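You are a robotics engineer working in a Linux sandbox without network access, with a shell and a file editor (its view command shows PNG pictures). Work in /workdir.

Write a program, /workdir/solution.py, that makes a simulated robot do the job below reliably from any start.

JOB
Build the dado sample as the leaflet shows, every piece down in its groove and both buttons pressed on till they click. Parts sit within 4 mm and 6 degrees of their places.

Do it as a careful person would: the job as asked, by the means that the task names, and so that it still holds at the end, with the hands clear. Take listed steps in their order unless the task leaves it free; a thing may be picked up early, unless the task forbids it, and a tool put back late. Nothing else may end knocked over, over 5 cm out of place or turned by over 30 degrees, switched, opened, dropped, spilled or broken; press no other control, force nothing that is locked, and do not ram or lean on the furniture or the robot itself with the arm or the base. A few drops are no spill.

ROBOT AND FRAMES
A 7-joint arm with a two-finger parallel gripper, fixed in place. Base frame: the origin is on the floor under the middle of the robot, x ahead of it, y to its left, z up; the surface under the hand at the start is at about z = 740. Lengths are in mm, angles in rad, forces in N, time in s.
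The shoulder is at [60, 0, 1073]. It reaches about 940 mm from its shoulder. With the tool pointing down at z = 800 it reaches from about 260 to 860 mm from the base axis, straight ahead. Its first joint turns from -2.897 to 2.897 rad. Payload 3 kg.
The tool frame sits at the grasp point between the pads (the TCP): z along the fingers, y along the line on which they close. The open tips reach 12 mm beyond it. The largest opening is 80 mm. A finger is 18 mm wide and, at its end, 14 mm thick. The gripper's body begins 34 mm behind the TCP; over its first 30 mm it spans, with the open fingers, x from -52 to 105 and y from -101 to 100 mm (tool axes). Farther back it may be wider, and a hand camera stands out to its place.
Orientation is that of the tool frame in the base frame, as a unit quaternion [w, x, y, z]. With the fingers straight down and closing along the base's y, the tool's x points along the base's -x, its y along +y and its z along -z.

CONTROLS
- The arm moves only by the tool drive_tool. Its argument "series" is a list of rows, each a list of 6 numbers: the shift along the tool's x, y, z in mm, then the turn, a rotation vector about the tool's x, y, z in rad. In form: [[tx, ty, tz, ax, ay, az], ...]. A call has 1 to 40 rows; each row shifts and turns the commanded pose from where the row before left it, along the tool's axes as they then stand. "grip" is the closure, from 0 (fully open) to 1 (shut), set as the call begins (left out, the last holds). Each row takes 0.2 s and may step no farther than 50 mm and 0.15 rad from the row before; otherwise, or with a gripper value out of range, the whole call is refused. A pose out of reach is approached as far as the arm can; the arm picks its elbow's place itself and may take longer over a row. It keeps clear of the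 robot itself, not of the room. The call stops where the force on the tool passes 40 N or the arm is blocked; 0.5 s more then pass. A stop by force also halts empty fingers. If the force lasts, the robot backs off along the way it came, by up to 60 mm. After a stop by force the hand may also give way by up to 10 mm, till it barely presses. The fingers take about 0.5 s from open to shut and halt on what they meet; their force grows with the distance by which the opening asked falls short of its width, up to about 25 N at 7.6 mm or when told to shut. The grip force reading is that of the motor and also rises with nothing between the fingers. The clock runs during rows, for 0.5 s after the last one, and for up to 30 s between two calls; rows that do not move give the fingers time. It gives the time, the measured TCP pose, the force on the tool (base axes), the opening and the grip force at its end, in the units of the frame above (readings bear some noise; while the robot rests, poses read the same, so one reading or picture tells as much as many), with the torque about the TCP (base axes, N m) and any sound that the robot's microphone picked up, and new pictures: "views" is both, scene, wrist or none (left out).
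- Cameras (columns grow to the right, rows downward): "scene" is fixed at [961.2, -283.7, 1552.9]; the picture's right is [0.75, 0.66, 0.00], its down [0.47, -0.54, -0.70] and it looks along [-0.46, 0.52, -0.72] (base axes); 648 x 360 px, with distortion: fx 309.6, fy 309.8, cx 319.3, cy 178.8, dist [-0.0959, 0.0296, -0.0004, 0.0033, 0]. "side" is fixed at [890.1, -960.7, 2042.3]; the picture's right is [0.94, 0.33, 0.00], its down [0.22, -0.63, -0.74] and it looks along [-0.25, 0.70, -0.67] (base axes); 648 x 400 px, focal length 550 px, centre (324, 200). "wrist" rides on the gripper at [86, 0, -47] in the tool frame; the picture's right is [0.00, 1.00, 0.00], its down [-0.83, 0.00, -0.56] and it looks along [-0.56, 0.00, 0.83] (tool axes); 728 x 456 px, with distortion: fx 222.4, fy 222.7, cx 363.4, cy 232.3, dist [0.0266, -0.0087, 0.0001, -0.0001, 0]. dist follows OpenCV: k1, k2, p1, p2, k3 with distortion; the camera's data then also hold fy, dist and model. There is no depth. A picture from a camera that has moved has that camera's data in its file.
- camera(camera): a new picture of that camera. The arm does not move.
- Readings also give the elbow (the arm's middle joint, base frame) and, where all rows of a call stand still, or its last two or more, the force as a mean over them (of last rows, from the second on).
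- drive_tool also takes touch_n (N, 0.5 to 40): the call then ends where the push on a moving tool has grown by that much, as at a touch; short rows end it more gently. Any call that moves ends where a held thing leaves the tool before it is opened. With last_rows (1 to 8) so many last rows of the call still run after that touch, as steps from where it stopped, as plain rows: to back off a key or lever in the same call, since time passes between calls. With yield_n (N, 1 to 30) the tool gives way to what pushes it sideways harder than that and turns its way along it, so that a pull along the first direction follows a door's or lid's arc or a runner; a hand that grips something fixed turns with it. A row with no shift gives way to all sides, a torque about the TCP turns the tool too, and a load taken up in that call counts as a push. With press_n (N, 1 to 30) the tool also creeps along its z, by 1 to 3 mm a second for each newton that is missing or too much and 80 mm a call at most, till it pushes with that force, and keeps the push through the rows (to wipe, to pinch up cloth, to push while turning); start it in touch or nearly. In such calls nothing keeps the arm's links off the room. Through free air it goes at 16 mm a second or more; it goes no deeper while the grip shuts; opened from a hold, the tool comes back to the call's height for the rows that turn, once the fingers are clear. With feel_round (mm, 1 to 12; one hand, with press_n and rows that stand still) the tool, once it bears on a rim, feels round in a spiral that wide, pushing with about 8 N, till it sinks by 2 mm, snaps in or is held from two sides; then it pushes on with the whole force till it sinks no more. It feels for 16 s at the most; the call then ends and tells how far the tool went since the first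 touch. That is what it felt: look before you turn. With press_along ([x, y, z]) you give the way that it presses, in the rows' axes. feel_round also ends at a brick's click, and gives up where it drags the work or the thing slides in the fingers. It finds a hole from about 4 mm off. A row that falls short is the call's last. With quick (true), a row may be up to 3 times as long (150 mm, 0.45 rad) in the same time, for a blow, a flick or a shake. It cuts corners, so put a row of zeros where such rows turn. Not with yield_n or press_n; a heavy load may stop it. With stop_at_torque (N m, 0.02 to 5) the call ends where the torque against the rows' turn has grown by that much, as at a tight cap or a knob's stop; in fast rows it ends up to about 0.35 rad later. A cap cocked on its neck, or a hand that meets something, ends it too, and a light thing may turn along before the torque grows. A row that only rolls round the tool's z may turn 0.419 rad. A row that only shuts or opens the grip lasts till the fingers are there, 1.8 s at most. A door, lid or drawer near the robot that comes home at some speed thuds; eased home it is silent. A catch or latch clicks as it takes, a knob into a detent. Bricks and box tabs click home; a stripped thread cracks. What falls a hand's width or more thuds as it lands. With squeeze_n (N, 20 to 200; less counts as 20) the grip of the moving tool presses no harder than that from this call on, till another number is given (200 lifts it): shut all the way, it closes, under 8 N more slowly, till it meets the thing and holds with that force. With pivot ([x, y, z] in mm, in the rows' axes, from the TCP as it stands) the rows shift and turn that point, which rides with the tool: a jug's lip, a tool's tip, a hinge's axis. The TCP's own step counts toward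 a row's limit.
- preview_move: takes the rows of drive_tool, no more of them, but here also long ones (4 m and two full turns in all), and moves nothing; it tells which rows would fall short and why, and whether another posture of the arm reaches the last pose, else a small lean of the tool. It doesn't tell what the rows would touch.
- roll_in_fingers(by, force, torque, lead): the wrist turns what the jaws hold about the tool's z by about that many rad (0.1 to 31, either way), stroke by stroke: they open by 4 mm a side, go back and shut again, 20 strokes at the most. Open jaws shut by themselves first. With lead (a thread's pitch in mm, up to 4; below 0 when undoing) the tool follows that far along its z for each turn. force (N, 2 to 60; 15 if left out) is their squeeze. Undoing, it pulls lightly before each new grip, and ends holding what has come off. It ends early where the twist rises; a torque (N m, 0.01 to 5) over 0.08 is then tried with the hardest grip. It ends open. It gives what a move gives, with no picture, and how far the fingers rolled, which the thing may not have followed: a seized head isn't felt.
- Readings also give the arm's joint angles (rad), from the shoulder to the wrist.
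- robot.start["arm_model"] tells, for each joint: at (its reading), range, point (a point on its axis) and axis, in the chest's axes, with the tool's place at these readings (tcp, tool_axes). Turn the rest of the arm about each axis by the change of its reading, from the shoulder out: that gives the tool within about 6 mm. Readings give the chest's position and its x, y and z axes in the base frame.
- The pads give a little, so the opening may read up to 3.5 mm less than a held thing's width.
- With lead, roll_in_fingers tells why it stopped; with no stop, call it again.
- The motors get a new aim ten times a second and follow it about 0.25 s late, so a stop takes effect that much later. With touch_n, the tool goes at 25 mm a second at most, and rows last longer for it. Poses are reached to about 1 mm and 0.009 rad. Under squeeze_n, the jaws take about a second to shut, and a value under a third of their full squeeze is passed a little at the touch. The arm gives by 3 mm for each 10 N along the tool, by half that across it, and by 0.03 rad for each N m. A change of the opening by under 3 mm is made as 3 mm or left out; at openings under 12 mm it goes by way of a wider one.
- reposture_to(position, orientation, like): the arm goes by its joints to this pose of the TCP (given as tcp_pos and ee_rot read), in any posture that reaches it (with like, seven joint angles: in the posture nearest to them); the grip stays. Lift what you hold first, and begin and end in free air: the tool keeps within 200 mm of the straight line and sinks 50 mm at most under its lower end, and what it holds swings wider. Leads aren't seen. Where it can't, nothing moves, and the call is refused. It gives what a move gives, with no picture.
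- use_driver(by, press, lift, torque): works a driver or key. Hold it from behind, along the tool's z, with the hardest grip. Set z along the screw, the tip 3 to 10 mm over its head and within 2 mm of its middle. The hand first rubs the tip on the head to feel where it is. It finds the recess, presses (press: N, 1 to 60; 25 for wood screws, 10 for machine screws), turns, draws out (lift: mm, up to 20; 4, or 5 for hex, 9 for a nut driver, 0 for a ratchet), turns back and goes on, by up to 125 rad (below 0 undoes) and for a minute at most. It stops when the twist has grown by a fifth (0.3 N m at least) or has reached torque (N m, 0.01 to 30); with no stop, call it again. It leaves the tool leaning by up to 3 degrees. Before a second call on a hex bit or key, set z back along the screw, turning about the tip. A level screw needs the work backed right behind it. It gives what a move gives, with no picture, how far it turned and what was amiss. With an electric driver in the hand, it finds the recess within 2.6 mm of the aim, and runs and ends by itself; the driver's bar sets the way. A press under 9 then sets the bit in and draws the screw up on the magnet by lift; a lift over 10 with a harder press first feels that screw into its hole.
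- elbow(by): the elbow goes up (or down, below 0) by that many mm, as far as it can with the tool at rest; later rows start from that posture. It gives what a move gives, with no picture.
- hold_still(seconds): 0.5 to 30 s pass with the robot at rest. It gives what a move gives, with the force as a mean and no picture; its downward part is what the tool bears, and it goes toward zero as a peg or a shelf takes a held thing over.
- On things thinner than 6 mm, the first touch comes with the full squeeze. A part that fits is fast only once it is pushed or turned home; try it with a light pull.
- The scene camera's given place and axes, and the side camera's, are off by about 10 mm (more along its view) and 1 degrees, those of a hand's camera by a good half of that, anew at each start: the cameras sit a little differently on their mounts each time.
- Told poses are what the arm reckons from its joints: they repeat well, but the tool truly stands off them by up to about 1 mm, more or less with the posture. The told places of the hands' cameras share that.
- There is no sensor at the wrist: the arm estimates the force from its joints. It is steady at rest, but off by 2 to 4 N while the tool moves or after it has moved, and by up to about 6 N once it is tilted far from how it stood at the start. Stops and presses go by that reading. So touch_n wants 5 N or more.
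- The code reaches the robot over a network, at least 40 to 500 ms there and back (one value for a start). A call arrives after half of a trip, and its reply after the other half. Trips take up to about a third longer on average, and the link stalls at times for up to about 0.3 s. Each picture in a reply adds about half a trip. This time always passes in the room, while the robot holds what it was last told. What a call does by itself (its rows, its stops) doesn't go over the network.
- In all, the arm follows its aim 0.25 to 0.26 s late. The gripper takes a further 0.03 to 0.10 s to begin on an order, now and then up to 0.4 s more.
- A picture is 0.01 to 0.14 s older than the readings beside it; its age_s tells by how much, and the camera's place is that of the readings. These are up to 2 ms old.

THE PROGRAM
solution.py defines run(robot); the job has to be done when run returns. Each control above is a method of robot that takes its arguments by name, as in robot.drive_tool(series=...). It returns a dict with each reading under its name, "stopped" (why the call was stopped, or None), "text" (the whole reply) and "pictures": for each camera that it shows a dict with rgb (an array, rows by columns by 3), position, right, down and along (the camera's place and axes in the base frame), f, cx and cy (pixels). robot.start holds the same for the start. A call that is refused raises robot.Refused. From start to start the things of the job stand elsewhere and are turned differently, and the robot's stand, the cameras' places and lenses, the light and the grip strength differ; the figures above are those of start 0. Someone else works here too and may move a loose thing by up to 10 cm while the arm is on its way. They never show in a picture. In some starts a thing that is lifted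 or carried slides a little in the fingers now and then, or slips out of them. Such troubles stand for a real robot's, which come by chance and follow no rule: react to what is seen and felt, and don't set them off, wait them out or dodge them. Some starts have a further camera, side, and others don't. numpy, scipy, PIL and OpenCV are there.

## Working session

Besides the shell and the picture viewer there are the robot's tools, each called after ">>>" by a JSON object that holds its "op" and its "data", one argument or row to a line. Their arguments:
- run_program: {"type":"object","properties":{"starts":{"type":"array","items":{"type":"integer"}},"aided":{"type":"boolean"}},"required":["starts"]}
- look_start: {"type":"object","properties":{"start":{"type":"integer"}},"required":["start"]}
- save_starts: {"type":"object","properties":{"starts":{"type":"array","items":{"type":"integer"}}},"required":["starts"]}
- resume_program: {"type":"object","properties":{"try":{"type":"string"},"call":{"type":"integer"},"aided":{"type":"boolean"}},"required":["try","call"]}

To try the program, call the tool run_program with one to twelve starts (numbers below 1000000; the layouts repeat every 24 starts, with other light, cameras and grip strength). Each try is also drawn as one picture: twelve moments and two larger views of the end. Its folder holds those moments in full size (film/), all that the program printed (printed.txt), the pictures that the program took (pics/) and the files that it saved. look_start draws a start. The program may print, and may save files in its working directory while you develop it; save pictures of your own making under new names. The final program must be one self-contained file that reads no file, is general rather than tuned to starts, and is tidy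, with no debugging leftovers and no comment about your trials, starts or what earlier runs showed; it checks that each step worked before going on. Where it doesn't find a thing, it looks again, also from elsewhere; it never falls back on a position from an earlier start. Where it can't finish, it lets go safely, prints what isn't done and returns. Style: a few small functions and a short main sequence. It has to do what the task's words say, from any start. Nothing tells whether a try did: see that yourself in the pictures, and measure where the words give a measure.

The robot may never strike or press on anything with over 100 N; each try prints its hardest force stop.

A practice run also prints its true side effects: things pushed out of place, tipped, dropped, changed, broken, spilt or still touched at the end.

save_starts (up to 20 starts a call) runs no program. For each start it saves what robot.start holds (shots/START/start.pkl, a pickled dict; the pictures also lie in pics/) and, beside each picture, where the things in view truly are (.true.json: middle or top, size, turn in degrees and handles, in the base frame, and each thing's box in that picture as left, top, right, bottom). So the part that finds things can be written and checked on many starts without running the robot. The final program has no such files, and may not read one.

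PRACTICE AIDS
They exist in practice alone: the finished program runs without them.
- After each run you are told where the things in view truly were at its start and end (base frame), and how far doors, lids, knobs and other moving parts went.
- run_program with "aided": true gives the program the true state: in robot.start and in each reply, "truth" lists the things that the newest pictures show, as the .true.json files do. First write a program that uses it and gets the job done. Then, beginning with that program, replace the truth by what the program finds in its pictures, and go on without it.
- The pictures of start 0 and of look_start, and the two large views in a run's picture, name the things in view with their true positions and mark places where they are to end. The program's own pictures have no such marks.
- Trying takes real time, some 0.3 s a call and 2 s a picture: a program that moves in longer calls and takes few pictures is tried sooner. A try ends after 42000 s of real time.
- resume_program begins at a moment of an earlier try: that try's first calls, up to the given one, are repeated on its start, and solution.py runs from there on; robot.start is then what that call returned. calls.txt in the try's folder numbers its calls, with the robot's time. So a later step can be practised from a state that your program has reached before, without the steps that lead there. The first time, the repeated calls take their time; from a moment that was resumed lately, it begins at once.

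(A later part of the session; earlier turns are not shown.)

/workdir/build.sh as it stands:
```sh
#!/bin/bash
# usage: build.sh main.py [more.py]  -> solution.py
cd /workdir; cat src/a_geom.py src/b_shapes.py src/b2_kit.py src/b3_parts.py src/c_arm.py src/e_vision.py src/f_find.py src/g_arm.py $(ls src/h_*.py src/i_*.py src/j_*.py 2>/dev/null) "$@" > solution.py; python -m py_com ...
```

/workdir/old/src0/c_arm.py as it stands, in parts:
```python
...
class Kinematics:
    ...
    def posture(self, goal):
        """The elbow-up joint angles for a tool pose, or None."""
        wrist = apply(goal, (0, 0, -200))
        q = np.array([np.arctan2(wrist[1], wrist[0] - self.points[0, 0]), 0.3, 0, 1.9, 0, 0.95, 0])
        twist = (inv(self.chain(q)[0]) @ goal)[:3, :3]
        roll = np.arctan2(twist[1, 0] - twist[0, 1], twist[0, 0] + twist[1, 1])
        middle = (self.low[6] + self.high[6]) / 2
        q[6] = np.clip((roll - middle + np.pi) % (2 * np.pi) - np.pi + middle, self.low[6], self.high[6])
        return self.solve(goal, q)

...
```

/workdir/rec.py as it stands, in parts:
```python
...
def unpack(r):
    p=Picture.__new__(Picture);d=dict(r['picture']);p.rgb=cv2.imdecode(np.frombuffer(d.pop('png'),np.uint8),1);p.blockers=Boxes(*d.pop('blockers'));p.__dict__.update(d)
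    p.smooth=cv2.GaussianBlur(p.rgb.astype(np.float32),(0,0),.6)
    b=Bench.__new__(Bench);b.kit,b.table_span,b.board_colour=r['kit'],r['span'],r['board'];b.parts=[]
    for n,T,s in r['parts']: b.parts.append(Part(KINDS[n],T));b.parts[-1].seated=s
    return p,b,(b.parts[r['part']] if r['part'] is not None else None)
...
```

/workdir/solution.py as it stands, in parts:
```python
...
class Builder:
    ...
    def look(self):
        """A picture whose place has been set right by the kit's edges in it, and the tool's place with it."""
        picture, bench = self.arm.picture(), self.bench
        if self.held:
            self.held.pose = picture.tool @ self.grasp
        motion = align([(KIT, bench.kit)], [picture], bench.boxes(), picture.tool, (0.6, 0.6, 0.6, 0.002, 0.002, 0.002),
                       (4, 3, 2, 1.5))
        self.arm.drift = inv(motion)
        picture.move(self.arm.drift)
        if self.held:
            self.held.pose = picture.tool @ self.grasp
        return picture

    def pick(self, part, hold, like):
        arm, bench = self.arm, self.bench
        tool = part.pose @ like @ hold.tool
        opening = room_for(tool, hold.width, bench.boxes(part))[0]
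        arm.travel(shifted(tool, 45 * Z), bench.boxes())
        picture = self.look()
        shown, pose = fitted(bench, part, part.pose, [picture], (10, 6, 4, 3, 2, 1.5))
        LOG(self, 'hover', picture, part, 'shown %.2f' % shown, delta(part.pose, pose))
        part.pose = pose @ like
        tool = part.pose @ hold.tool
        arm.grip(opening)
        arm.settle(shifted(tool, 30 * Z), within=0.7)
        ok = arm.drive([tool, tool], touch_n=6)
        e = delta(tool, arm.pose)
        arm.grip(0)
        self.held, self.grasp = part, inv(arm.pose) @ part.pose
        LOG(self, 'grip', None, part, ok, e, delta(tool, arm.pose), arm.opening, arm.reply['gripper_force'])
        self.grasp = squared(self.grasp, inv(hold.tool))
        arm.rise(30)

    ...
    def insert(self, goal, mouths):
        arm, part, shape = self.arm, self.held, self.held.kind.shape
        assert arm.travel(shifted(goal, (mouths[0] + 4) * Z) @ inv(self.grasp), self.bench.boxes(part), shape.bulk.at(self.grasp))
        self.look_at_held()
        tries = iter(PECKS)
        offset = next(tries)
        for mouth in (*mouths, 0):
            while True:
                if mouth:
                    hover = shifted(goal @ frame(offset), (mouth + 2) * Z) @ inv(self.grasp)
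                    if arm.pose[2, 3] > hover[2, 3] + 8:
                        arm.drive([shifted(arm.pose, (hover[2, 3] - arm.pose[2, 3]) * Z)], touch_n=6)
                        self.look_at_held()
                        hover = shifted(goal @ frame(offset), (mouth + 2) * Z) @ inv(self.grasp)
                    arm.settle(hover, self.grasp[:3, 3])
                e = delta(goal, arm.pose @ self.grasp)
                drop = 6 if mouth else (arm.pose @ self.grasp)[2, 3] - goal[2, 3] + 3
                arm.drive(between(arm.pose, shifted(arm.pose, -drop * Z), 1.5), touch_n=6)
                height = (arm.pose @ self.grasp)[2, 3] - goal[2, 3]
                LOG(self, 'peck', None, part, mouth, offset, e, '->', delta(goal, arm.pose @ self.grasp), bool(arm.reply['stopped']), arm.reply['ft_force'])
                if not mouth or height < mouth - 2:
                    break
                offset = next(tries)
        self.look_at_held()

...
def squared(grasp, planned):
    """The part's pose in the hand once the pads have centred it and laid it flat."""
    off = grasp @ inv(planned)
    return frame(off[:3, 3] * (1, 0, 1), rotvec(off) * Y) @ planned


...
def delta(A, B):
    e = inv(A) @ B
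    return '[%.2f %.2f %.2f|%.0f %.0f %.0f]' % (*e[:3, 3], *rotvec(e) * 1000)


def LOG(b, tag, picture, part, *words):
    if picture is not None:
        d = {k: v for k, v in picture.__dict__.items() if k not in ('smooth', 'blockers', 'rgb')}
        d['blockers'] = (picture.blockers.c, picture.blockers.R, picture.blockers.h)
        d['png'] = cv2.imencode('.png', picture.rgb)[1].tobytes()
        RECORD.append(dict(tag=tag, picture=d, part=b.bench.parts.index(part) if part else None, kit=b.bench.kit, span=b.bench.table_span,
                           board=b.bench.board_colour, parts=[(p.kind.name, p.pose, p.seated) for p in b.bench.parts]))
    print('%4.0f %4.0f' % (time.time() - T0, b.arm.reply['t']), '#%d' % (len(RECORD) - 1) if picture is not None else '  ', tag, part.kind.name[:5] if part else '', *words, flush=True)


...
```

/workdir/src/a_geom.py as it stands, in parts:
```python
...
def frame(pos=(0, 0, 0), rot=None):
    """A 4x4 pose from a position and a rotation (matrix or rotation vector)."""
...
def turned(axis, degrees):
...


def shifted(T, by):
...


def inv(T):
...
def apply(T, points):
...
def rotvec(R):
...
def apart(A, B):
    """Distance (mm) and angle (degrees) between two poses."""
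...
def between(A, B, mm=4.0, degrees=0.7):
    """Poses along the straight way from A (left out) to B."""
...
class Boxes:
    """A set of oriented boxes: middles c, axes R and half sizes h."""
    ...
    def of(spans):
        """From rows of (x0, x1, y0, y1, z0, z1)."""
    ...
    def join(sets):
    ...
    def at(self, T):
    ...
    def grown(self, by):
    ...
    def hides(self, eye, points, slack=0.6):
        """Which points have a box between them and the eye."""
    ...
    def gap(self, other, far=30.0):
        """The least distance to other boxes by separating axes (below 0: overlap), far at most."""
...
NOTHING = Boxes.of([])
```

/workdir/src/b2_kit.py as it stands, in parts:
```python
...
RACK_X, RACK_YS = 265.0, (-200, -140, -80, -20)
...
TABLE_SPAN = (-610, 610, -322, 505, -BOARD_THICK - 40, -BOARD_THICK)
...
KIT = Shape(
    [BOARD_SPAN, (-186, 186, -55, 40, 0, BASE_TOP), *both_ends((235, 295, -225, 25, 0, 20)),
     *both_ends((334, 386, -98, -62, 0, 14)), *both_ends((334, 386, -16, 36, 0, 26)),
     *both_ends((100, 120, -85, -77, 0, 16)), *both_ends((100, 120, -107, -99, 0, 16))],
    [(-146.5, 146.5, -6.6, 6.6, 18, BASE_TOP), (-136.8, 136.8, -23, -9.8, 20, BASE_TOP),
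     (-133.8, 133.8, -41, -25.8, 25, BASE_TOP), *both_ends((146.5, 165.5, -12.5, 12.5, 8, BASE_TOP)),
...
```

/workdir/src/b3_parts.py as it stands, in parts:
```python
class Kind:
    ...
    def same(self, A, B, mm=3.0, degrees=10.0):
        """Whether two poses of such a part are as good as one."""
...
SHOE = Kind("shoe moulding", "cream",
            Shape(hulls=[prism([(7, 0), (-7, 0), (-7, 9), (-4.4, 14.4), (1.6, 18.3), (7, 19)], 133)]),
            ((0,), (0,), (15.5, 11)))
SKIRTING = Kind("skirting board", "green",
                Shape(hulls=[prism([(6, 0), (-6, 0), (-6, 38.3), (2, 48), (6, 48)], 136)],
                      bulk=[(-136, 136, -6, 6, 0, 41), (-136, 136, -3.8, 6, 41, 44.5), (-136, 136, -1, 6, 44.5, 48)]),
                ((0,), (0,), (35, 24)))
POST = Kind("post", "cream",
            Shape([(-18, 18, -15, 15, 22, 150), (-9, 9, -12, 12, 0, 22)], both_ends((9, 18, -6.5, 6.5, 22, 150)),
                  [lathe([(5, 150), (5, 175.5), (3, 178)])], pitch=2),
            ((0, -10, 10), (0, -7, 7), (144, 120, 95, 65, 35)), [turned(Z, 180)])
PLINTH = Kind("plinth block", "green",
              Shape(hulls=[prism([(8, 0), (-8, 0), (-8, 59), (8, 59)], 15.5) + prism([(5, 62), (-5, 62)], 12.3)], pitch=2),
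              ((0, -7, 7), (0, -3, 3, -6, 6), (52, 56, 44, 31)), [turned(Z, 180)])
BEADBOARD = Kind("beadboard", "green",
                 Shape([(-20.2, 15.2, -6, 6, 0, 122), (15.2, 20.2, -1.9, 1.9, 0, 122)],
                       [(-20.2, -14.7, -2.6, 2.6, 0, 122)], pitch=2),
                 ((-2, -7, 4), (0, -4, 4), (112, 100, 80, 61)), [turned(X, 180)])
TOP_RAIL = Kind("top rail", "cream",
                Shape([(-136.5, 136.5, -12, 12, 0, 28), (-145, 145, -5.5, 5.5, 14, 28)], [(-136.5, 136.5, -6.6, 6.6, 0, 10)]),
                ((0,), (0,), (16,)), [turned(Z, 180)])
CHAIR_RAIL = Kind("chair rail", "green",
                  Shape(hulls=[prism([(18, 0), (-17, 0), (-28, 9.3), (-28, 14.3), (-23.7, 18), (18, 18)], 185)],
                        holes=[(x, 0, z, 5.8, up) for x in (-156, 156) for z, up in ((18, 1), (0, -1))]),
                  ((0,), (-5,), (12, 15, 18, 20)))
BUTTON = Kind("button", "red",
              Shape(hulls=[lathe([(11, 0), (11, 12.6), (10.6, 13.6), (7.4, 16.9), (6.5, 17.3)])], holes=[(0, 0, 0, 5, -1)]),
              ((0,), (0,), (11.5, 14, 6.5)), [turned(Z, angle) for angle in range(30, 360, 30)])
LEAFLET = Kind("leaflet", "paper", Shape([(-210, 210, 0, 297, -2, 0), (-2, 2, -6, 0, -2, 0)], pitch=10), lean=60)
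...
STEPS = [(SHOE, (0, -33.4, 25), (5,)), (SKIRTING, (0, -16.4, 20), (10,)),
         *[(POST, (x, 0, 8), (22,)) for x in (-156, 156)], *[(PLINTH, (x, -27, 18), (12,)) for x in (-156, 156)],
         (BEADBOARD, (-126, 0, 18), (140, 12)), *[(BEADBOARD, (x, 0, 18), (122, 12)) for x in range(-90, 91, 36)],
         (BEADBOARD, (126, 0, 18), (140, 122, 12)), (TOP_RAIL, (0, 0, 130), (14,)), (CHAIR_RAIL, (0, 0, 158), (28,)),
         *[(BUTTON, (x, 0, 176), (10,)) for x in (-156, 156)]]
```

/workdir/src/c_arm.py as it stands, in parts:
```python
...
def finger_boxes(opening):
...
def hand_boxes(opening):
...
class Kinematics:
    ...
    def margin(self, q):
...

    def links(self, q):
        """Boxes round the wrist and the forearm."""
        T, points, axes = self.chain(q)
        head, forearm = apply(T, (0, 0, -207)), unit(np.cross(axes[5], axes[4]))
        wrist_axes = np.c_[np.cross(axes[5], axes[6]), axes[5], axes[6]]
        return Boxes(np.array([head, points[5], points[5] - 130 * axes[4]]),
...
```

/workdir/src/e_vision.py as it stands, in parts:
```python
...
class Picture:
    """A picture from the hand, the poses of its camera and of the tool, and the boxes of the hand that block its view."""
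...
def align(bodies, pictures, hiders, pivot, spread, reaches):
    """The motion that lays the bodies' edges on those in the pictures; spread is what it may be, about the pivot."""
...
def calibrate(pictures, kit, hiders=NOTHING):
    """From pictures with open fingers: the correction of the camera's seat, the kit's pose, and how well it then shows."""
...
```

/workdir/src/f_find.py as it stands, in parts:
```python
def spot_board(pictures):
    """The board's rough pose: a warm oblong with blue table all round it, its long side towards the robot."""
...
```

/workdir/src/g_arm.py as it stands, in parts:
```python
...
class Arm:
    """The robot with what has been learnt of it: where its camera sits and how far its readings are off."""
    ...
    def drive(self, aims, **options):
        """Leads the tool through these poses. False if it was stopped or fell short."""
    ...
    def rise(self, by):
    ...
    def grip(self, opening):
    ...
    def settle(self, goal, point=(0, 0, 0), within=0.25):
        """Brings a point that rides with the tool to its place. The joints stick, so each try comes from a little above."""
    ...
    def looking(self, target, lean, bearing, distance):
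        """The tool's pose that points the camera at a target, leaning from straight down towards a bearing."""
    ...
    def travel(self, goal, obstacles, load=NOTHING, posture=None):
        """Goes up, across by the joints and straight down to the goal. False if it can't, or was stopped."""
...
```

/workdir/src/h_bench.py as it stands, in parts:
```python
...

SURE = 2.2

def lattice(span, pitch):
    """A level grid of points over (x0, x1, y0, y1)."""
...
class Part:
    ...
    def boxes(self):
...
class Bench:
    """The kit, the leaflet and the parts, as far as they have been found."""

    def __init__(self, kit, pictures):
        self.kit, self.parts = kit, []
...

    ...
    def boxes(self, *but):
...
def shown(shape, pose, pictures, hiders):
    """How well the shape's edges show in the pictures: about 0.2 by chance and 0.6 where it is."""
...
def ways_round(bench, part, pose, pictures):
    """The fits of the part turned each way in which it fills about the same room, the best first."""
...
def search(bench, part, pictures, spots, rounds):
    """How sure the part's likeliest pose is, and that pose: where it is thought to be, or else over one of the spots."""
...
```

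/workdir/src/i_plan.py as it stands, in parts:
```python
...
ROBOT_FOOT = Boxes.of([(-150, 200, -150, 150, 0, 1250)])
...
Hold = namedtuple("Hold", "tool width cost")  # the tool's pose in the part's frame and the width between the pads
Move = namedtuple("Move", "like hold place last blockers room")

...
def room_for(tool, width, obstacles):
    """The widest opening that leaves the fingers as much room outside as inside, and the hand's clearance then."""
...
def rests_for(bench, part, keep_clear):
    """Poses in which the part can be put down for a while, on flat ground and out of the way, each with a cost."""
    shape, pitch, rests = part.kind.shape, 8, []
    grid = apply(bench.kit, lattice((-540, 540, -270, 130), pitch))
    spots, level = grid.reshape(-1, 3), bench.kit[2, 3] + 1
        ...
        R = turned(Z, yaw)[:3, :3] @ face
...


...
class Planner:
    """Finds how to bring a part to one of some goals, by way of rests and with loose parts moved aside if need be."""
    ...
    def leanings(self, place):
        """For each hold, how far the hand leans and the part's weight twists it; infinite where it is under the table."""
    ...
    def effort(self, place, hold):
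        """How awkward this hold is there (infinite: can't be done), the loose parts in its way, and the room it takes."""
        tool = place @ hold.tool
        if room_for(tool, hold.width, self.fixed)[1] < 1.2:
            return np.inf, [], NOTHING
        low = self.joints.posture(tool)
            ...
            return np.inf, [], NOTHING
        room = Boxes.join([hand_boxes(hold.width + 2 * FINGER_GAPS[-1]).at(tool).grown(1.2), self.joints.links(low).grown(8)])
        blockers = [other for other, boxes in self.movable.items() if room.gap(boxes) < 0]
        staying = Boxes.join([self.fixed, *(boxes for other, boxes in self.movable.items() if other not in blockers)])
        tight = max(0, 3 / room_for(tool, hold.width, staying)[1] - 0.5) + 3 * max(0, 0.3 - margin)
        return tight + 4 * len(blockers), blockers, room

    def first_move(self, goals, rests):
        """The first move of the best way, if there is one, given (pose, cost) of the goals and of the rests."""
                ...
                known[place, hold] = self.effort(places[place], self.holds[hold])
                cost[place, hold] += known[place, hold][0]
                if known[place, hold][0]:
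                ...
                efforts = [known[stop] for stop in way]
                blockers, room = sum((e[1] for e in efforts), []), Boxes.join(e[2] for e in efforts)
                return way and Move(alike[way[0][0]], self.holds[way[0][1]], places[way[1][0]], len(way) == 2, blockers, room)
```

```bash
cd /workdir; cat > src/j_work.py <<'EOF'


# ---------------------------------------------------------------- looking round

SURVEY = [(0, -90, 6, 90), (-360, -80, 18, 90), (-340, -20, 7, 0), (-100, -80, 16, -90), (130, -20, 32, 90),
          (340, -20, 7, 180), (360, -80, 18, 90)]  # x and y of what is looked at, the camera's lean and its bearing
OTHER_VIEWS = sorted(itertools.product((0, 15, -15, 30), (0, 30, -30, 60, -60, 100, -100, 140, -140, 180), (0, 50, 100, 180)),
                     key=lambda change: np.abs(change) @ (2, 1, 0.7))
STORE = {SKIRTING: -92, SHOE: -136, TOP_RAIL: -184, CHAIR_RAIL: -238.5}
UNSEEN = Boxes.of([(*TABLE_SPAN[:4], 0, 260)])


class Trouble(Exception):
    """Something didn't go as planned."""


def demand(condition, complaint):
    if not condition:
        raise Trouble(complaint)


def bearing_of(way):
    return np.degrees(np.arctan2(way[1], way[0]))


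class Scout:
    """Takes the hand's camera round and keeps the bench's account of things true."""

    def __init__(self, robot):
        self.arm, self.held, self.grasp = Arm(robot), None, None
        pictures = [Picture(data, self.arm.pose, 80) for data in robot.start["pictures"].values()]
        self.bench = Bench(spot_board(pictures)[0], pictures)

    def hazards(self):
        """All that stands about, with room round each loose part in case it has been moved."""
        loose = [apply(part.pose, part.kind.shape.corners) for part in self.bench.loose(self.held)]
        margins = Boxes.of([np.c_[corners.min(0) - (90, 90, 0), corners.max(0) + (90, 90, 0)] for corners in loose])
        return Boxes.join([self.bench.boxes(self.held), margins, ROBOT_FOOT])

    def aim(self, target, lean, bearing, distance, obstacles, hiders=NOTHING):
        """Points the camera at a target from about that side, or from as near to that as the arm can get."""
        arm = self.arm
        for tip, turn, further in OTHER_VIEWS:
            tool = arm.looking(target, lean + tip, bearing + turn, distance + further)
            hand = hand_boxes(80).at(tool)
            if hand.gap(obstacles) < 25 or hiders.hides(apply(tool, arm.camera[:3, 3]), target[None])[0]:
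                continue
            posture = arm.joints.posture(tool)
            if posture is not None and arm.joints.margin(posture) > 0.2 and arm.travel(tool, obstacles, posture=posture):
                return True
        return False

    def survey(self, turn=0):
        """Pictures of the whole table from well above it."""
        kit = self.bench.kit
        obstacles = Boxes.join([UNSEEN.at(kit), ROBOT_FOOT])
        self.arm.grip(80)
        pictures = [self.arm.picture() for x, y, lean, bearing in SURVEY
                    if self.aim(apply(kit, (x, y, 0)), lean, bearing + turn + bearing_of(kit[:3, 0]), 430, obstacles)]
        demand(len(pictures) > 2, "the arm can't get round the table")
        return pictures

    def find_kit(self):
        """Finds the board, and from its edges how the camera really sits. Gives the pictures that this took."""
        for turn in (0, 25, -25):
            pictures = self.survey(turn)
            rough = spot_board(pictures)[0]
            mount, kit, merit = max((calibrate(pictures, rough @ frame(y * Y)) for y in (-15, 0, 15)), key=lambda fit: fit[2])
            self.bench = Bench(kit, pictures)
            LOG(self, 'kit', None, None, len(pictures), '%.2f' % merit, delta(np.eye(4), mount), delta(rough, kit))
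            if merit > 0.2:
                self.arm.mount = mount
                for picture in pictures:
                    picture.pose = picture.pose @ mount
                return pictures
        raise Trouble("the board isn't to be seen")

    def take_stock(self):
        """Finds the leaflet and the parts. Those that don't show well are looked for again when they are needed."""
        pictures, bench = self.find_kit(), self.bench
        bench = self.bench
        bench.parts = [Part(BEADBOARD, bench.kit @ frame((x, y, 0))) for x in (-RACK_X, RACK_X) for y in RACK_YS]
        for kind in (LEAFLET, SKIRTING, CHAIR_RAIL, TOP_RAIL, SHOE, POST, POST, PLINTH, PLINTH, BUTTON, BUTTON):
            part = Part(kind, bench.kit @ frame(STORE[kind] * Y) if kind in STORE else None)
            sure, pose = search(bench, part, pictures, bench.spots(kind), 5)
            part.pose = pose if sure > LIKELY or kind is LEAFLET else None
            bench.parts.append(part)
            LOG(self, 'stock', None, part, '%.1f' % sure, where(self, kind, pose))
        LOG(self, 'survey', pictures, None)

    def look(self):
        """A picture whose place has been set right by the kit's edges in it, and the tool's place with it."""
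        picture, bench = self.arm.picture(), self.bench
        if self.held:
            self.held.pose = picture.tool @ self.grasp
        self.arm.drift = inv(align([(KIT, bench.kit)], [picture], bench.boxes(), picture.tool, [0.6] * 3 + [0.002] * 3, (4, 3, 2, 1.5)))
        picture.move(self.arm.drift)
        if self.held:
            self.held.pose = picture.tool @ self.grasp
        return picture

    def locate(self, part):
        """Finds the part from close by, looking further afield if it has gone. Gives the pictures that show it."""
        bench, name = self.bench, part.kind.name
        self.arm.grip(80)
        for turn in (0, 70, -70, 35, -35):
            if part.pose is None:
                sure, part.pose = search(bench, part, self.survey(turn / 2), bench.spots(part.kind), 5)
                LOG(self, 'sought', None, part, '%.1f' % sure, where(self, part.kind, part.pose))
            was, spots = part.middle, bench.spots(part.kind)
            demand(self.aim(was, 25, bearing_of(was) + turn, 150 + 0.35 * part.kind.shape.size.max(), self.hazards(), bench.boxes(part)),
                   f"there is no way to look at a {name}")
            pictures = [self.look()]
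            sure, part.pose = search(bench, part, pictures, spots[np.linalg.norm(spots - was, axis=1) < 170], 2)
            LOG(self, 'locate', pictures[0], part, '%.1f' % sure, where(self, part.kind, part.pose), 'moved %.1f' % np.linalg.norm(part.middle - was))
            if sure < LIKELY:
                part.pose = None
            elif np.linalg.norm(part.middle - was) < 25:
                return pictures
        raise Trouble(f"a {name} isn't to be found")

    def look_at_held(self):
        """Finds how the part sits between the pads, where it may have slid or swung."""
        picture, part = self.look(), self.held
        hiders, fits = self.bench.boxes(part), []
        for slide, trust, spread in SLIDES:
            pose = picture.tool @ slide @ self.grasp
            pose = align([(part.kind.shape, pose)], [picture], hiders, picture.tool, spread, (7, 5, 3, 2, 1.5)) @ pose
            fits.append((trust * shown(part.kind.shape, pose, [picture], hiders), pose))
        merit, part.pose = max(fits, key=lambda fit: fit[0])
        LOG(self, 'held', picture, part, '%.2f/%.2f' % (fits[0][0], merit), delta(inv(self.grasp), inv(part.pose) @ picture.tool))
        self.grasp = inv(picture.tool) @ part.pose
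        demand(merit > 0.15, f"the {part.kind.name} doesn't show in the fingers")


SLIDES = [(np.eye(4), 1, (0.7, 0.25, 0.7, 0.003, 0.01, 0.003))] + [
    (frame((x, 0, z)) @ turned(Y, pitch), 0.88, (3, 0.25, 3, 0.003, 0.05, 0.003))
    for x, z in ((0, 0), (5, 0), (-5, 0), (0, 5), (0, -5)) for pitch in (0, 5, -5)]


# ---------------------------------------------------------------- the work

PECKS = [(0, 0, 0)] + [(x * r, y * r, 0) for r in (0.5, 1.0, 1.6) for x, y in ((0, 1), (0, -1), (1.4, 0), (-1.4, 0))]


def squared(grasp, planned):
    """The part's pose in the hand once the pads have centred it and laid it flat."""
    off = grasp @ inv(planned)
    return frame(off[:3, 3] * (1, 0, 1), rotvec(off) * Y) @ planned


class Builder(Scout):
    """Moves the parts."""

    def go(self, tool, posture=None):
        load = self.held.kind.shape.bulk.at(self.grasp) if self.held else NOTHING
        demand(self.arm.travel(tool, self.hazards(), load, posture), self.arm.reply["stopped"] or "there is no way for the arm")

    def lower(self, by, force=6):
        """Goes straight down, till something is touched at the latest."""
        self.arm.drive(between(self.arm.pose, shifted(self.arm.pose, -by * Z), 1.5 if by < 12 else 4), touch_n=force)
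        self.check_hold()

    def check_hold(self):
        demand(not self.held or self.arm.opening > self.held.kind.shape.size.min() - 4, "a part has left the fingers")

    def clearance(self, part, tool):
        """How far the tool has to be raised for the fingers to be well above the part."""
        return max(45, part.boxes.corners()[:, 2].max() + 20 - finger_boxes(40).at(tool).corners()[:, 2].min())

    def hover(self, part, move, pictures):
        """Goes over the part and looks again. False if it isn't as the move takes it to be."""
        planned, tool = part.pose, part.pose @ move.like @ move.hold.tool
        self.go(shifted(tool, self.clearance(part, tool) * Z), move.postures[0])
        pictures.append(self.look())
        merit, part.pose = ways_round(self.bench, part, planned, pictures[-3:])[0]
        near = shown(*part.body, pictures[-1:], self.bench.boxes(part))
        LOG(self, 'hover', pictures[-1], part, '%.2f %.2f' % (merit, near), delta(planned, part.pose))
        demand(near > 0.25, f"the {part.kind.name} has been moved")
        part.pose = min((part.pose @ like for like in part.kind.alike), key=lambda pose: apart(pose, planned)[1])
        return part.kind.same(part.pose, planned, 5)

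    def pick(self, part, move):
        arm, hold = self.arm, move.hold
        part.pose = part.pose @ move.like
        tool = part.pose @ hold.tool
        arm.grip(room_for(tool, hold.width, self.bench.boxes(part))[0])
        arm.settle(shifted(tool, (self.clearance(part, tool) - 12) * Z), within=0.6)
        arm.drive([*between(arm.pose, tool), tool], touch_n=6)
        LOG(self, 'down', None, part, delta(tool, arm.pose), arm.reply['stopped'], '%.1f' % arm.opening)
        demand(apart(arm.pose, tool)[0] < 2.5, f"the fingers don't get round the {part.kind.name}")
        arm.grip(0)
        LOG(self, 'grip', None, part, delta(tool, arm.pose), '%.1f' % arm.opening, arm.reply['gripper_force'])
        demand(abs(arm.opening - hold.width + 1) < 3.5, f"the fingers have missed the {part.kind.name}")
        self.held, self.grasp = part, squared(inv(arm.pose) @ part.pose, inv(hold.tool))
        demand(arm.rise(30), f"the {part.kind.name} doesn't come up")

    def height(self, place):
        """How far the held part's lowest and highest bottom corners are above where they are at that place."""
        corners = self.held.kind.shape.corners
        there = apply(place, corners)[:, 2]
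        over = (apply(self.arm.pose @ self.grasp, corners)[:, 2] - there)[there < there.min() + 1]
        return over.min(), over.max()

    def enter(self, place, mouth, pecks):
        """Gets the held part into an opening that high above its place, by small tries. Gives the tries that are left."""
        arm = self.arm
        while pecks:
            if self.height(place)[0] > mouth + 10:
                self.lower(self.height(place)[0] - mouth - 3)
                self.look_at_held()
            arm.settle(shifted(place @ frame(pecks[0]), (mouth + 2) * Z) @ inv(self.grasp), self.grasp[:3, 3])
            before = delta(place, arm.pose @ self.grasp)  # DEV
            self.lower(min(6, mouth + 2))
            touched = arm.reply['stopped']  # DEV
            self.look_at_held()
            LOG(self, 'peck', None, self.held, mouth, pecks[0], before, '->', delta(place, arm.pose @ self.grasp), np.array(self.height(place)), bool(touched))
            if self.height(place)[1] < mouth - 2:
                return pecks
            pecks = pecks[1:]
        raise Trouble(f"the {self.held.kind.name} doesn't go in")

    def put(self, place, mouths, posture=None):
        """Carries the held part to a place, takes it down through the openings above that, and lets go."""
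        arm, part, pecks = self.arm, self.held, PECKS
        self.go(shifted(place, (max(mouths, default=0) + 25) * Z) @ inv(self.grasp), posture)
        self.check_hold()
        self.look_at_held()
        demand(hand_boxes(arm.opening).at(place @ inv(self.grasp)).gap(self.bench.boxes(part)) > 0, f"the {part.kind.name} has slid")
        for mouth in mouths:
            pecks = self.enter(place, mouth, pecks)
        if not mouths:
            arm.settle(shifted(place, 10 * Z) @ inv(self.grasp), self.grasp[:3, 3], 0.6)
        self.lower(self.height(place)[0] + 4)
        LOG(self, 'floor', None, part, delta(place, arm.pose @ self.grasp), np.array(self.height(place)), bool(arm.reply['stopped']), arm.reply['ft_force'])
        demand(self.height(place)[0] < (9 if part.kind is BUTTON or not mouths else 2), f"the {part.kind.name} doesn't go down")
        self.let_go()

    def let_go(self):
        arm, part = self.arm, self.held
        part.pose, self.held = arm.pose @ self.grasp, None
        arm.grip(room_for(arm.pose, arm.opening + 0.5, self.bench.boxes(part))[0])
        arm.rise(self.clearance(part, arm.pose))

    def bring(self, part, goals, mouths=(), keep_clear=NOTHING, pinned=()):
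        """Brings a part to one of the goals, by way of rests if need be, and moves aside what is in the way."""
        bench, pictures = self.bench, []
        for _ in range(12):
            pictures = pictures or self.locate(part)
            planner = Planner(self.arm.joints, bench, part, bench.loose(part, *pinned))
            move = planner.first_move(goals, rests_for(bench, part, keep_clear))
            demand(move, f"there is no way to take the {part.kind.name}")
            LOG(self, 'plan', None, part, plan_words(self, part, move))
            if move.blockers:
                other, room = move.blockers[0], Boxes.join([keep_clear, move.room.grown(15)])
                rests = [rest for rest in rests_for(bench, other, room) if rest[0][2, :3] @ other.pose[2, :3] > 0.8]
                self.bring(other, rests, (), room, (*pinned, part))
                pictures = []
            elif self.hover(part, move, pictures):
                self.pick(part, move)
                self.put(move.place, mouths if move.last else (), move.postures[1])
                pictures = []
                if move.last:
                    return
        raise Trouble(f"the {part.kind.name} doesn't get to its place")

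    def recover(self):
        """Gets the hand free after some trouble, with what it holds put down safely."""
        arm, part = self.arm, self.held
        if part and arm.opening > 5:
            arm.rise(30)
            planner = Planner(arm.joints, self.bench, part, [])
            rest = planner.rest_for(Hold(inv(self.grasp), arm.opening, 0), rests_for(self.bench, part, NOTHING))
            try:
                demand(rest is not None, "there is no rest")
                self.put(rest, ())
            except Trouble:
                arm.drive(between(arm.pose, shifted(arm.pose, -400 * Z)), touch_n=6)
                self.let_go()
        else:
            if part:
                part.pose = None
            self.held = None
            arm.grip(max(arm.opening, 20))
            arm.rise(60)

    def press(self, button, home):
        """Presses a button on with the shut fingers. False if it doesn't click."""
        arm = self.arm
        top = home @ frame((0, 0, BUTTON.shape.size[2] + 12)) @ turned(X, 180)
        tool = max((top @ turned(Z, angle) for angle in range(0, 360, 30)), key=arm.joints.ease)
        arm.grip(0)
        self.go(shifted(tool, 25 * Z))
        arm.settle(shifted(tool, 12 * Z), within=0.6)
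        for force in (6, 15, 25, 38):
            arm.drive(between(arm.pose, shifted(tool, -14 * Z), 1.0), touch_n=force)
            LOG(self, 'press', None, button, force, delta(tool, arm.pose), arm.reply['ft_force'], arm.reply['text'].replace(chr(10), ' ; ') if force == 38 or 'lick' in arm.reply['text'] else '')
            arm.rise(3)
        arm.rise(45)

    def sits(self, part, home):
        """Whether a picture shows the part in its place."""
        picture, hiders = self.look(), self.bench.boxes(part)
        pose = align([part.body], [picture], hiders, frame(part.middle), [0.7] * 3 + [0.01] * 3, (5, 4, 3, 2, 1.5)) @ part.pose
        merit = shown(part.kind.shape, pose, [picture], hiders)
        LOG(self, 'after', picture, part, '%.2f' % merit, delta(home, pose))
        return merit > 0.2 and part.kind.same(pose, home, 3, 4)

    def fit(self, kind, foot, mouths):
        """One step of the leaflet. False if it can't be done."""
        home = self.bench.kit @ frame(foot)
        for _ in range(5):
            part = min((p for p in self.bench.parts if p.kind is kind and not p.seated),
                       key=lambda p: 1e4 if p.pose is None else np.linalg.norm(p.middle - home[:3, 3]))
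            try:
                self.bring(part, [(home @ like, 0) for like in kind.alike], mouths)
                if kind is BUTTON:
                    self.press(part, home)
                    part.pose = home
                demand(self.sits(part, home), f"the {kind.name} doesn't sit in its place")
                part.pose, part.seated = home, True
                return True
            except Trouble as trouble:
                print("Trying again:", trouble)
                self.recover()
        return False
EOF
python - <<'EOF'
import re
s=open('/workdir/src/i_plan.py').read()
s=s.replace('Move = namedtuple("Move", "like hold place last blockers room")','Effort = namedtuple("Effort", "cost posture blockers room", defaults=(None, [], NOTHING))\nMove = namedtuple("Move", "like hold place last postures blockers room")')
s=s.replace("return np.inf, [], NOTHING","return Effort(np.inf)")
s=s.replace("return tight + 4 * len(blockers), blockers, room","return Effort(tight + 4 * len(blockers), low, blockers, room)")
s=s.replace('''"""How awkward this hold is there (infinite: can't be done), the loose parts in its way, and the room it takes."""''','''"""How awkward this hold is there (infinite: can't be done), in which posture, what is in its way and what room it takes."""''')
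s=s.replace("known[place, hold][0]","known[place, hold].cost")
s=s.replace('''                blockers, room = sum((e[1] for e in efforts), []), Boxes.join(e[2] for e in efforts)
                return way and Move(alike[way[0][0]], self.holds[way[0][1]], places[way[1][0]], len(way) == 2, blockers, room)
''','''                return way and Move(alike[way[0][0]], self.holds[way[0][1]], places[way[1][0]], len(way) == 2,
                                    [e.posture for e in efforts], sum((e.blockers for e in efforts), []), Boxes.join(e.room for e in efforts))

    def rest_for(self, hold, rests):
        """The best of the rests that can be reached with this hold, if any."""
        self.holds = [hold]
        rests = sorted(((self.leanings(place)[0] + price, place) for place, price in rests), key=lambda rest: rest[0])
        return next((place for cost, place in rests if cost < np.inf and self.effort(place, hold).cost < np.inf), None)
''')
s=s.replace(".at(tool).grown(1.2), self",".at(tool).grown(0.5), self").replace("max(0, 3 / room_for(tool, hold.width, staying)[1] - 0.5)","max(0, 3 / (room_for(tool, hold.width, staying)[1] + 0.5) - 0.5)")
s=s.replace("lattice((-540, 540, -270, 130), pitch)","lattice((-540, 540, -270, 70), pitch)")
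open('/workdir/src/i_plan.py','w').write(s)
s=open('/workdir/src/h_bench.py').read()
s=s.replace("SURE = 2.2","LIKELY, SURE = 1.5, 2.2")
open('/workdir/src/h_bench.py','w').write(s)
s=open('/workdir/src/c_arm.py').read()
s=s.replace('''    def links(self, q):''','''    def ease(self, goal):
        """How much play the joints have at a tool pose (below 0: out of reach)."""
        q = self.posture(goal)
        return -1 if q is None else self.margin(q)

    def links(self, q):''')
open('/workdir/src/c_arm.py','w').write(s)
s=open('/workdir/src/b3_parts.py').read()
s=s.replace("(TOP_RAIL, (0, 0, 130), (14,))","(TOP_RAIL, (0, 0, 130), (28, 14, 10))")
open('/workdir/src/b3_parts.py','w').write(s)
EOF
cat > devlog.py <<'EOF'


import pickle, time
np.set_printoptions(suppress=True, precision=1, linewidth=250)
RECORD, T0 = [], time.time()


def delta(A, B):
    e = inv(A) @ B
    return '[%.1f %.1f %.1f|%.0f %.0f %.0f]' % (*e[:3, 3], *rotvec(e) * 1000)


def where(b, kind, T):
    T = inv(b.bench.kit) @ T
    return '@(%.0f,%.0f,%.0f) tilt %.0f yaw %.0f' % (*apply(T, kind.shape.middle), np.degrees(np.arccos(np.clip(T[2, 2], -1, 1))), bearing_of(T[:3, 0]))


def plan_words(b, part, m):
    a, c, o = part.pose @ m.like @ m.hold.tool, m.place @ m.hold.tool, b.bench.boxes(part)
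    la, lc = (np.degrees(np.arccos(np.clip(-T[2, 2], -1, 1))) * np.sign(T[2, 0] + 1e-3) for T in (a, c))
    return 'lean %.0f/%.0f gap %.1f/%.1f at %s w%.0f' % (la, lc, room_for(a, m.hold.width, o)[1], room_for(c, m.hold.width, o)[1], m.hold.tool[:3, 3].round(), m.hold.width) + (
        '' if m.last else ' VIA') + ' ' + where(b, part.kind, m.place) + (' BLOCKED by ' + ','.join(p.kind.name[:4] for p in m.blockers) if m.blockers else '')


def snapshot(b):
    return dict(kit=b.bench.kit, board=b.bench.board_colour, parts=[(p.kind.name, p.pose, p.seated) for p in b.bench.parts], mount=b.arm.mount,
                drift=b.arm.drift, grasp=b.grasp, held=b.bench.parts.index(b.held) if b.held else None, q=b.arm.reply['joint angles'], t=b.arm.reply['t'])


def LOG(b, tag, picture, part, *words):
    for p in [] if picture is None else picture if isinstance(picture, list) else [picture]:
        d = {k: v for k, v in p.__dict__.items() if k not in ('smooth', 'blockers', 'rgb')}
        d['blockers'] = (p.blockers.c, p.blockers.R, p.blockers.h)
        d['png'] = cv2.imencode('.png', p.rgb)[1].tobytes()
        RECORD.append(dict(tag=tag, picture=d, part=b.bench.parts.index(part) if part else None, **snapshot(b)))
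    print('%4.0f %4.0f' % (time.time() - T0, b.arm.reply['t']), '#%d' % (len(RECORD) - 1) if picture is not None else '  ', tag, part.kind.name[:5] if part else '', *words, flush=True)


def SAVE():
    pickle.dump(RECORD, open('rec.pkl', 'wb'))
EOF
cat > tmain.py <<'EOF'


def run(robot):
    builder = Builder(robot)
    try:
        builder.take_stock()
        for n, step in enumerate(STEPS):
            if not builder.fit(*step):
                print('RESULT failed at', n, step[0].name)
                break
        else:
            print('RESULT done')
    finally:
        SAVE()
        print('\n' * 30)
EOF
sed -i "s/b.kit,b.table_span,b.board_colour=r\['kit'\],r\['span'\],r\['board'\]/b.kit,b.board_colour=r['kit'],r['board']/" rec.py
./build.sh devlog.py tmain.py
```

```text
(no output)
```

>>> {"op": "run_program", "data": {
  "starts": [0]
}}

```text
start 0: the program ran to its end; ended at 493 s after 284 calls; force stops 0; side effects: none; picture: runs/016_start0/film.png
truly, at the start (base frame, mm): beadboard middle [251.0, 414.0, 813.0], turned -45.0 degrees; beadboard middle [294.0, 456.0, 813.0], turned -45.0 degrees; beadboard middle [336.0, 498.0, 813.0], turned -45.0 degrees; beadboard middle [378.0, 541.0, 813.0], turned -45.0 degrees; fluted post middle [381.0, 647.0, 841.0], turned 50.0 degrees; plinth block middle [209.0, 475.0, 783.0], turned 130.0 degrees; beadboard middle [626.0, 39.0, 813.0], turned -45.0 degrees; beadboard middle [668.0, 81.0, 813.0], turned -45.0 degrees; beadboard middle [711.0, 124.0, 813.0], turned -45.0 degrees; beadboard middle [753.0, 166.0, 813.0], turned -45.0 degrees; fluted post middle [792.0, 270.0, 829.0], turned 122.0 degrees; plinth block middle [845.0, 173.0, 783.0], turned 131.0 degrees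; skirting board middle [515.0, 303.0, 776.0], turned -45.0 degrees; shoe moulding middle [484.0, 271.0, 761.0], turned -45.0 degrees; grooved top rail middle [450.0, 237.0, 766.0], turned -45.0 degrees; chair rail middle [408.0, 196.0, 761.0], turned -45.0 degrees
truly, at the end (base frame, mm): beadboard middle [251.0, 414.0, 813.0], turned -45.0 degrees; beadboard middle [294.0, 456.0, 813.0], turned -45.0 degrees; beadboard middle [684.0, -87.0, 813.0], turned -45.0 degrees; beadboard middle [378.0, 541.0, 813.0], turned -45.0 degrees; fluted post middle [470.0, 477.0, 849.0], turned 135.0 degrees; plinth block middle [209.0, 475.0, 783.0], turned 130.0 degrees; beadboard middle [626.0, 39.0, 813.0], turned -45.0 degrees; beadboard middle [668.0, 81.0, 813.0], turned -45.0 degrees; beadboard middle [711.0, 124.0, 813.0], turned -45.0 degrees; beadboard middle [753.0, 166.0, 813.0], turned -45.0 degrees; fluted post middle [690.0, 257.0, 849.0], turned 135.0 degrees; plinth block middle [845.0, 173.0, 783.0], turned 131.0 degrees; skirting board middle [568.0, 356.0, 796.0], turned -45.0 degrees; shoe moulding middle [556.0, 343.0, 786.0], turned -45.0 degrees; grooved top rail middle [450.0, 237.0, 766.0], turned -45.0 degrees; chair rail middle [408.0, 196.0, 761.0], turned -45.0 degrees
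  234    plan post lean -1/0 gap 12.0/12.0 at [ -0.   0. 147.] w30 @(156,-0,97) tilt 0 yaw -0
 258  242 #27 hover post 0.49 0.48 [0.1 0.1 0.5|3 -0 -4]
 261  248    down post [-0.1 -0.3 0.4|-0 -4 2] None 49.6
 262  249    grip post [-0.1 -0.3 0.3|3 -3 2] 29.6 25.3
 273  257 #28 held post 0.58/0.58 [0.9 0.0 1.1|7 -8 -1]
 277  260 #29 held post 0.62/0.62 [0.3 -0.0 0.4|1 -3 1]
 295  274 #30 held post 0.63/0.63 [0.0 0.0 -0.0|0 -0 1]
 295  274    peck post 22 (0, 0, 0) [0.2 0.0 23.8|3 0 2] -> [0.2 0.6 17.6|5 1 2] [17.5 17.7] False
 300  276    floor post [0.3 0.9 1.5|5 1 2] [1.4 1.6] True [-0.7, -0.5, 1.3]
 304  279 #31 after post 0.56 [0.5 0.4 0.8|-1 4 3]
 310  288 #32 locate plint 3.4 @(-339,-186,31) tilt 0 yaw -5 moved 0.5
 326  288    plan plint lean -15/-15 gap 12.0/12.0 at [ 1.  0. 55.] w16 VIA @(-460,-110,20) tilt 0 yaw -150 BLOCKED by bead
 339  310 #33 locate beadb 2.2 @(-265,-79,61) tilt 0 yaw 1 moved 0.7
 340  310    plan beadb lean 0/0 gap 12.0/12.0 at [  0.  -0. 115.] w40 @(396,-246,61) tilt 0 yaw -0
 344  315 #34 hover beadb 0.57 0.59 [0.0 0.2 -0.1|0 -0 -7]
 347  320    down beadb [-0.6 -0.1 0.3|7 3 10] None 60.9
 350  322    grip beadb [-0.6 -0.1 0.2|7 3 10] 40.5 25.3
 366  332 #35 held beadb 0.62/0.62 [0.8 0.1 0.7|-1 -6 -0]
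 371  336    floor beadb [0.2 0.2 1.3|-4 0 3] [1.2 1.3] True [-0.8, 0.2, 1.5]
 382  345 #36 locate plint 3.3 @(-338,-186,31) tilt 0 yaw -5 moved 0.1
 396  345    plan plint lean -15/-15 gap 12.0/12.0 at [ 1.  0. 55.] w16 VIA @(-404,-110,31) tilt 0 yaw -150
Trying again: there is no way for the arm
 412  376 #37 locate plint 3.5 @(-338,-186,31) tilt 0 yaw -5 moved 0.1
 426  376    plan plint lean -15/-15 gap 12.0/12.0 at [ 1.  0. 55.] w16 VIA @(-404,-110,31) tilt 0 yaw -150
Trying again: there is no way for the arm
 440  406 #38 locate plint 3.4 @(-339,-186,31) tilt 0 yaw -5 moved 0.1
 453  406    plan plint lean -15/-15 gap 12.0/12.0 at [ 1.  0. 55.] w16 VIA @(-404,-110,31) tilt 0 yaw -150
Trying again: there is no way for the arm
 467  437 #39 locate plint 3.4 @(-339,-186,31) tilt 0 yaw -5 moved 0.1
 482  437    plan plint lean -15/-15 gap 12.0/12.0 at [ 1.  0. 55.] w16 VIA @(-404,-110,31) tilt 0 yaw -150
Trying again: there is no way for the arm
 495  468 #40 locate plint 3.4 @(-338,-186,31) tilt 0 yaw -5 moved 0.2
 510  468    plan plint lean -15/-15 gap 12.0/12.0 at [ 1.  0. 55.] w16 VIA @(-404,-110,31) tilt 0 yaw -150
Trying again: there is no way for the arm
RESULT failed at 4 plinth block
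```

```bash
cd /workdir; head -60 runs/016_start0/printed.txt; tail -5 runs/016_start0/calls.txt | cut -c1-250; grep -n -i refus runs/016_start0/calls.txt | head -3 | cut -c1-600
```

```text
  39   53    kit  7 0.36 [-5.0 3.9 8.9|4 -5 -9] [6.1 3.6 -1.4|1 0 25]
  41   53    stock leafl 2.3 @(-278,221,121) tilt 60 yaw 13
  42   53    stock skirt 3.1 @(-0,-92,24) tilt 0 yaw 0
  43   53    stock chair 3.4 @(-0,-243,9) tilt 0 yaw 0
  44   53    stock top r 2.7 @(-0,-184,14) tilt 0 yaw 0
  45   53    stock shoe  3.1 @(-0,-136,10) tilt 0 yaw -0
  49   53    stock post 3.1 @(219,81,78) tilt 0 yaw -13
  53   53    stock post 2.4 @(-338,57,89) tilt 0 yaw -85
  55   53    stock plint 3.1 @(325,50,31) tilt 0 yaw 178
  57   53    stock plint 2.8 @(-338,-186,31) tilt 180 yaw -5
  60   53    stock butto 2.6 @(-183,-108,9) tilt 0 yaw 86
  62   53    stock butto 2.6 @(421,-189,9) tilt 0 yaw 54
  62   53 #6 survey 
  78   84 #7 locate shoe  3.0 @(-1,-136,10) tilt 0 yaw -0 moved 0.8
  79   84    plan shoe  lean 0/0 gap 1.1/1.5 at [-0.  0. 18.] w14 @(0,-33,34) tilt 0 yaw -0
  84   91 #8 hover shoe  0.53 0.45 [0.5 -0.3 0.1|-0 0 3]
  88   99    down shoe  [0.3 -0.5 0.7|1 -1 -2] None 19.0
  90  100    grip shoe  [0.3 -0.5 0.6|1 -1 9] 13.3 25.4
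  99  107 #9 held shoe  0.46/0.46 [0.0 0.1 0.5|-0 -1 3]
 102  109 #10 held shoe  0.52/0.52 [0.0 0.0 -0.0|-0 -1 -0]
 107  112 #11 held shoe  0.45/0.45 [0.0 -0.0 -0.2|0 -1 -2]
 107  112    peck shoe  5 (0, 0, 0) [0.2 -0.1 7.0|-1 3 3] -> [-0.1 -0.0 1.1|-1 5 1] [0.4 1.8] False
 110  113    floor shoe  [-0.1 0.1 0.6|-1 5 1] [-0.1  1.3] True [-1.2, 0.4, 1.3]
 113  116 #12 after shoe  0.57 [0.1 -0.4 0.7|0 -2 1]
 119  123 #13 locate skirt 3.8 @(-1,-92,24) tilt 0 yaw -0 moved 0.6
 119  123    plan skirt lean 0/0 gap 6.3/2.0 at [-0.  0. 38.] w12 @(-0,-16,44) tilt 0 yaw -0
 124  130 #14 hover skirt 0.59 0.42 [0.2 0.1 0.0|-0 0 2]
 127  136    down skirt [-0.2 -0.3 -0.0|-3 -1 2] None 31.6
 129  137    grip skirt [-0.2 -0.5 -0.1|-3 -1 2] 11.6 25.4
 138  143 #15 held skirt 0.28/0.30 [-5.0 0.1 0.5|-0 -6 1]
 141  145 #16 held skirt 0.37/0.37 [0.0 0.0 0.0|-0 0 -0]
 155  156 #17 held skirt 0.29/0.32 [5.0 0.0 -0.0|0 34 -1]
 155  156    peck skirt 10 (0, 0, 0) [0.0 0.2 11.9|-2 -2 1] -> [6.5 -0.2 5.9|-2 -43 -0] [ 0.  11.8] False
 169  167 #18 held skirt 0.33/0.33 [0.0 0.0 -0.1|0 2 -1]
 169  167    peck skirt 10 (0.0, 0.5, 0) [0.1 0.3 11.4|1 -1 1] -> [-0.3 0.4 5.7|1 -2 1] [5.4 6. ] False
 173  169    floor skirt [0.1 0.5 0.4|0 -5 1] [-0.3  1. ] True [-0.3, -0.2, 0.8]
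 176  172 #19 after skirt 0.42 [-0.0 0.5 0.3|-0 -2 1]
 183  181 #20 locate post 2.6 @(-339,58,89) tilt 0 yaw -85 moved 0.8
 183  181    plan post lean 0/0 gap 12.0/12.0 at [  0.   0. 147.] w36 @(-156,0,97) tilt 0 yaw -0
 188  188 #21 hover post 0.64 0.68 [0.7 0.1 0.4|0 0 5]
 192  194    down post [0.4 -0.3 0.2|-1 3 -1] None 56.1
 195  195    grip post [0.4 -0.3 0.1|-1 3 -1] 35.7 25.1
 213  205 #22 held post 0.58/0.58 [-0.8 -0.1 0.7|-8 -5 1]
 217  207 #23 held post 0.66/0.66 [-0.2 0.0 0.1|-2 -0 -0]
 235  218 #24 held post 0.61/0.61 [-0.2 0.0 0.1|1 -10 -0]
 235  218    peck post 22 (0, 0, 0) [0.0 0.3 23.8|-3 2 3] -> [0.1 2.0 18.2|9 0 3] [18.1 18.3] False
 241  220    floor post [0.1 2.3 1.2|7 1 3] [1.1 1.3] True [-1.1, -1.0, 1.2]
 244  223 #25 after post 0.60 [0.2 0.3 1.0|3 2 -1]
 252  234 #26 locate post 2.8 @(219,82,76) tilt 1 yaw -13 moved 2.3
 252  234    plan post lean -1/0 gap 12.0/12.0 at [ -0.   0. 147.] w30 @(156,-0,97) tilt 0 yaw -0
 258  242 #27 hover post 0.49 0.48 [0.1 0.1 0.5|3 -0 -4]
 261  248    down post [-0.1 -0.3 0.4|-0 -4 2] None 49.6
 262  249    grip post [-0.1 -0.3 0.3|3 -3 2] 29.6 25.3
 273  257 #28 held post 0.58/0.58 [0.9 0.0 1.1|7 -8 -1]
 277  260 #29 held post 0.62/0.62 [0.3 -0.0 0.4|1 -3 1]
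 295  274 #30 held post 0.63/0.63 [0.0 0.0 -0.0|0 -0 1]
 295  274    peck post 22 (0, 0, 0) [0.2 0.0 23.8|3 0 2] -> [0.2 0.6 17.6|5 1 2] [17.5 17.7] False
 300  276    floor post [0.3 0.9 1.5|5 1 2] [1.4 1.6] True [-0.7, -0.5, 1.3]
 304  279 #31 after post 0.56 [0.5 0.4 0.8|-1 4 3]
 310  288 #32 locate plint 3.4 @(-339,-186,31) tilt 0 yaw -5 moved 0.5
275 486.4 s drive_tool
276 488.2 s reposture_to
277 490.2 s reposture_to
278 491.2 s drive_tool
279 492.6 s drive_tool
```

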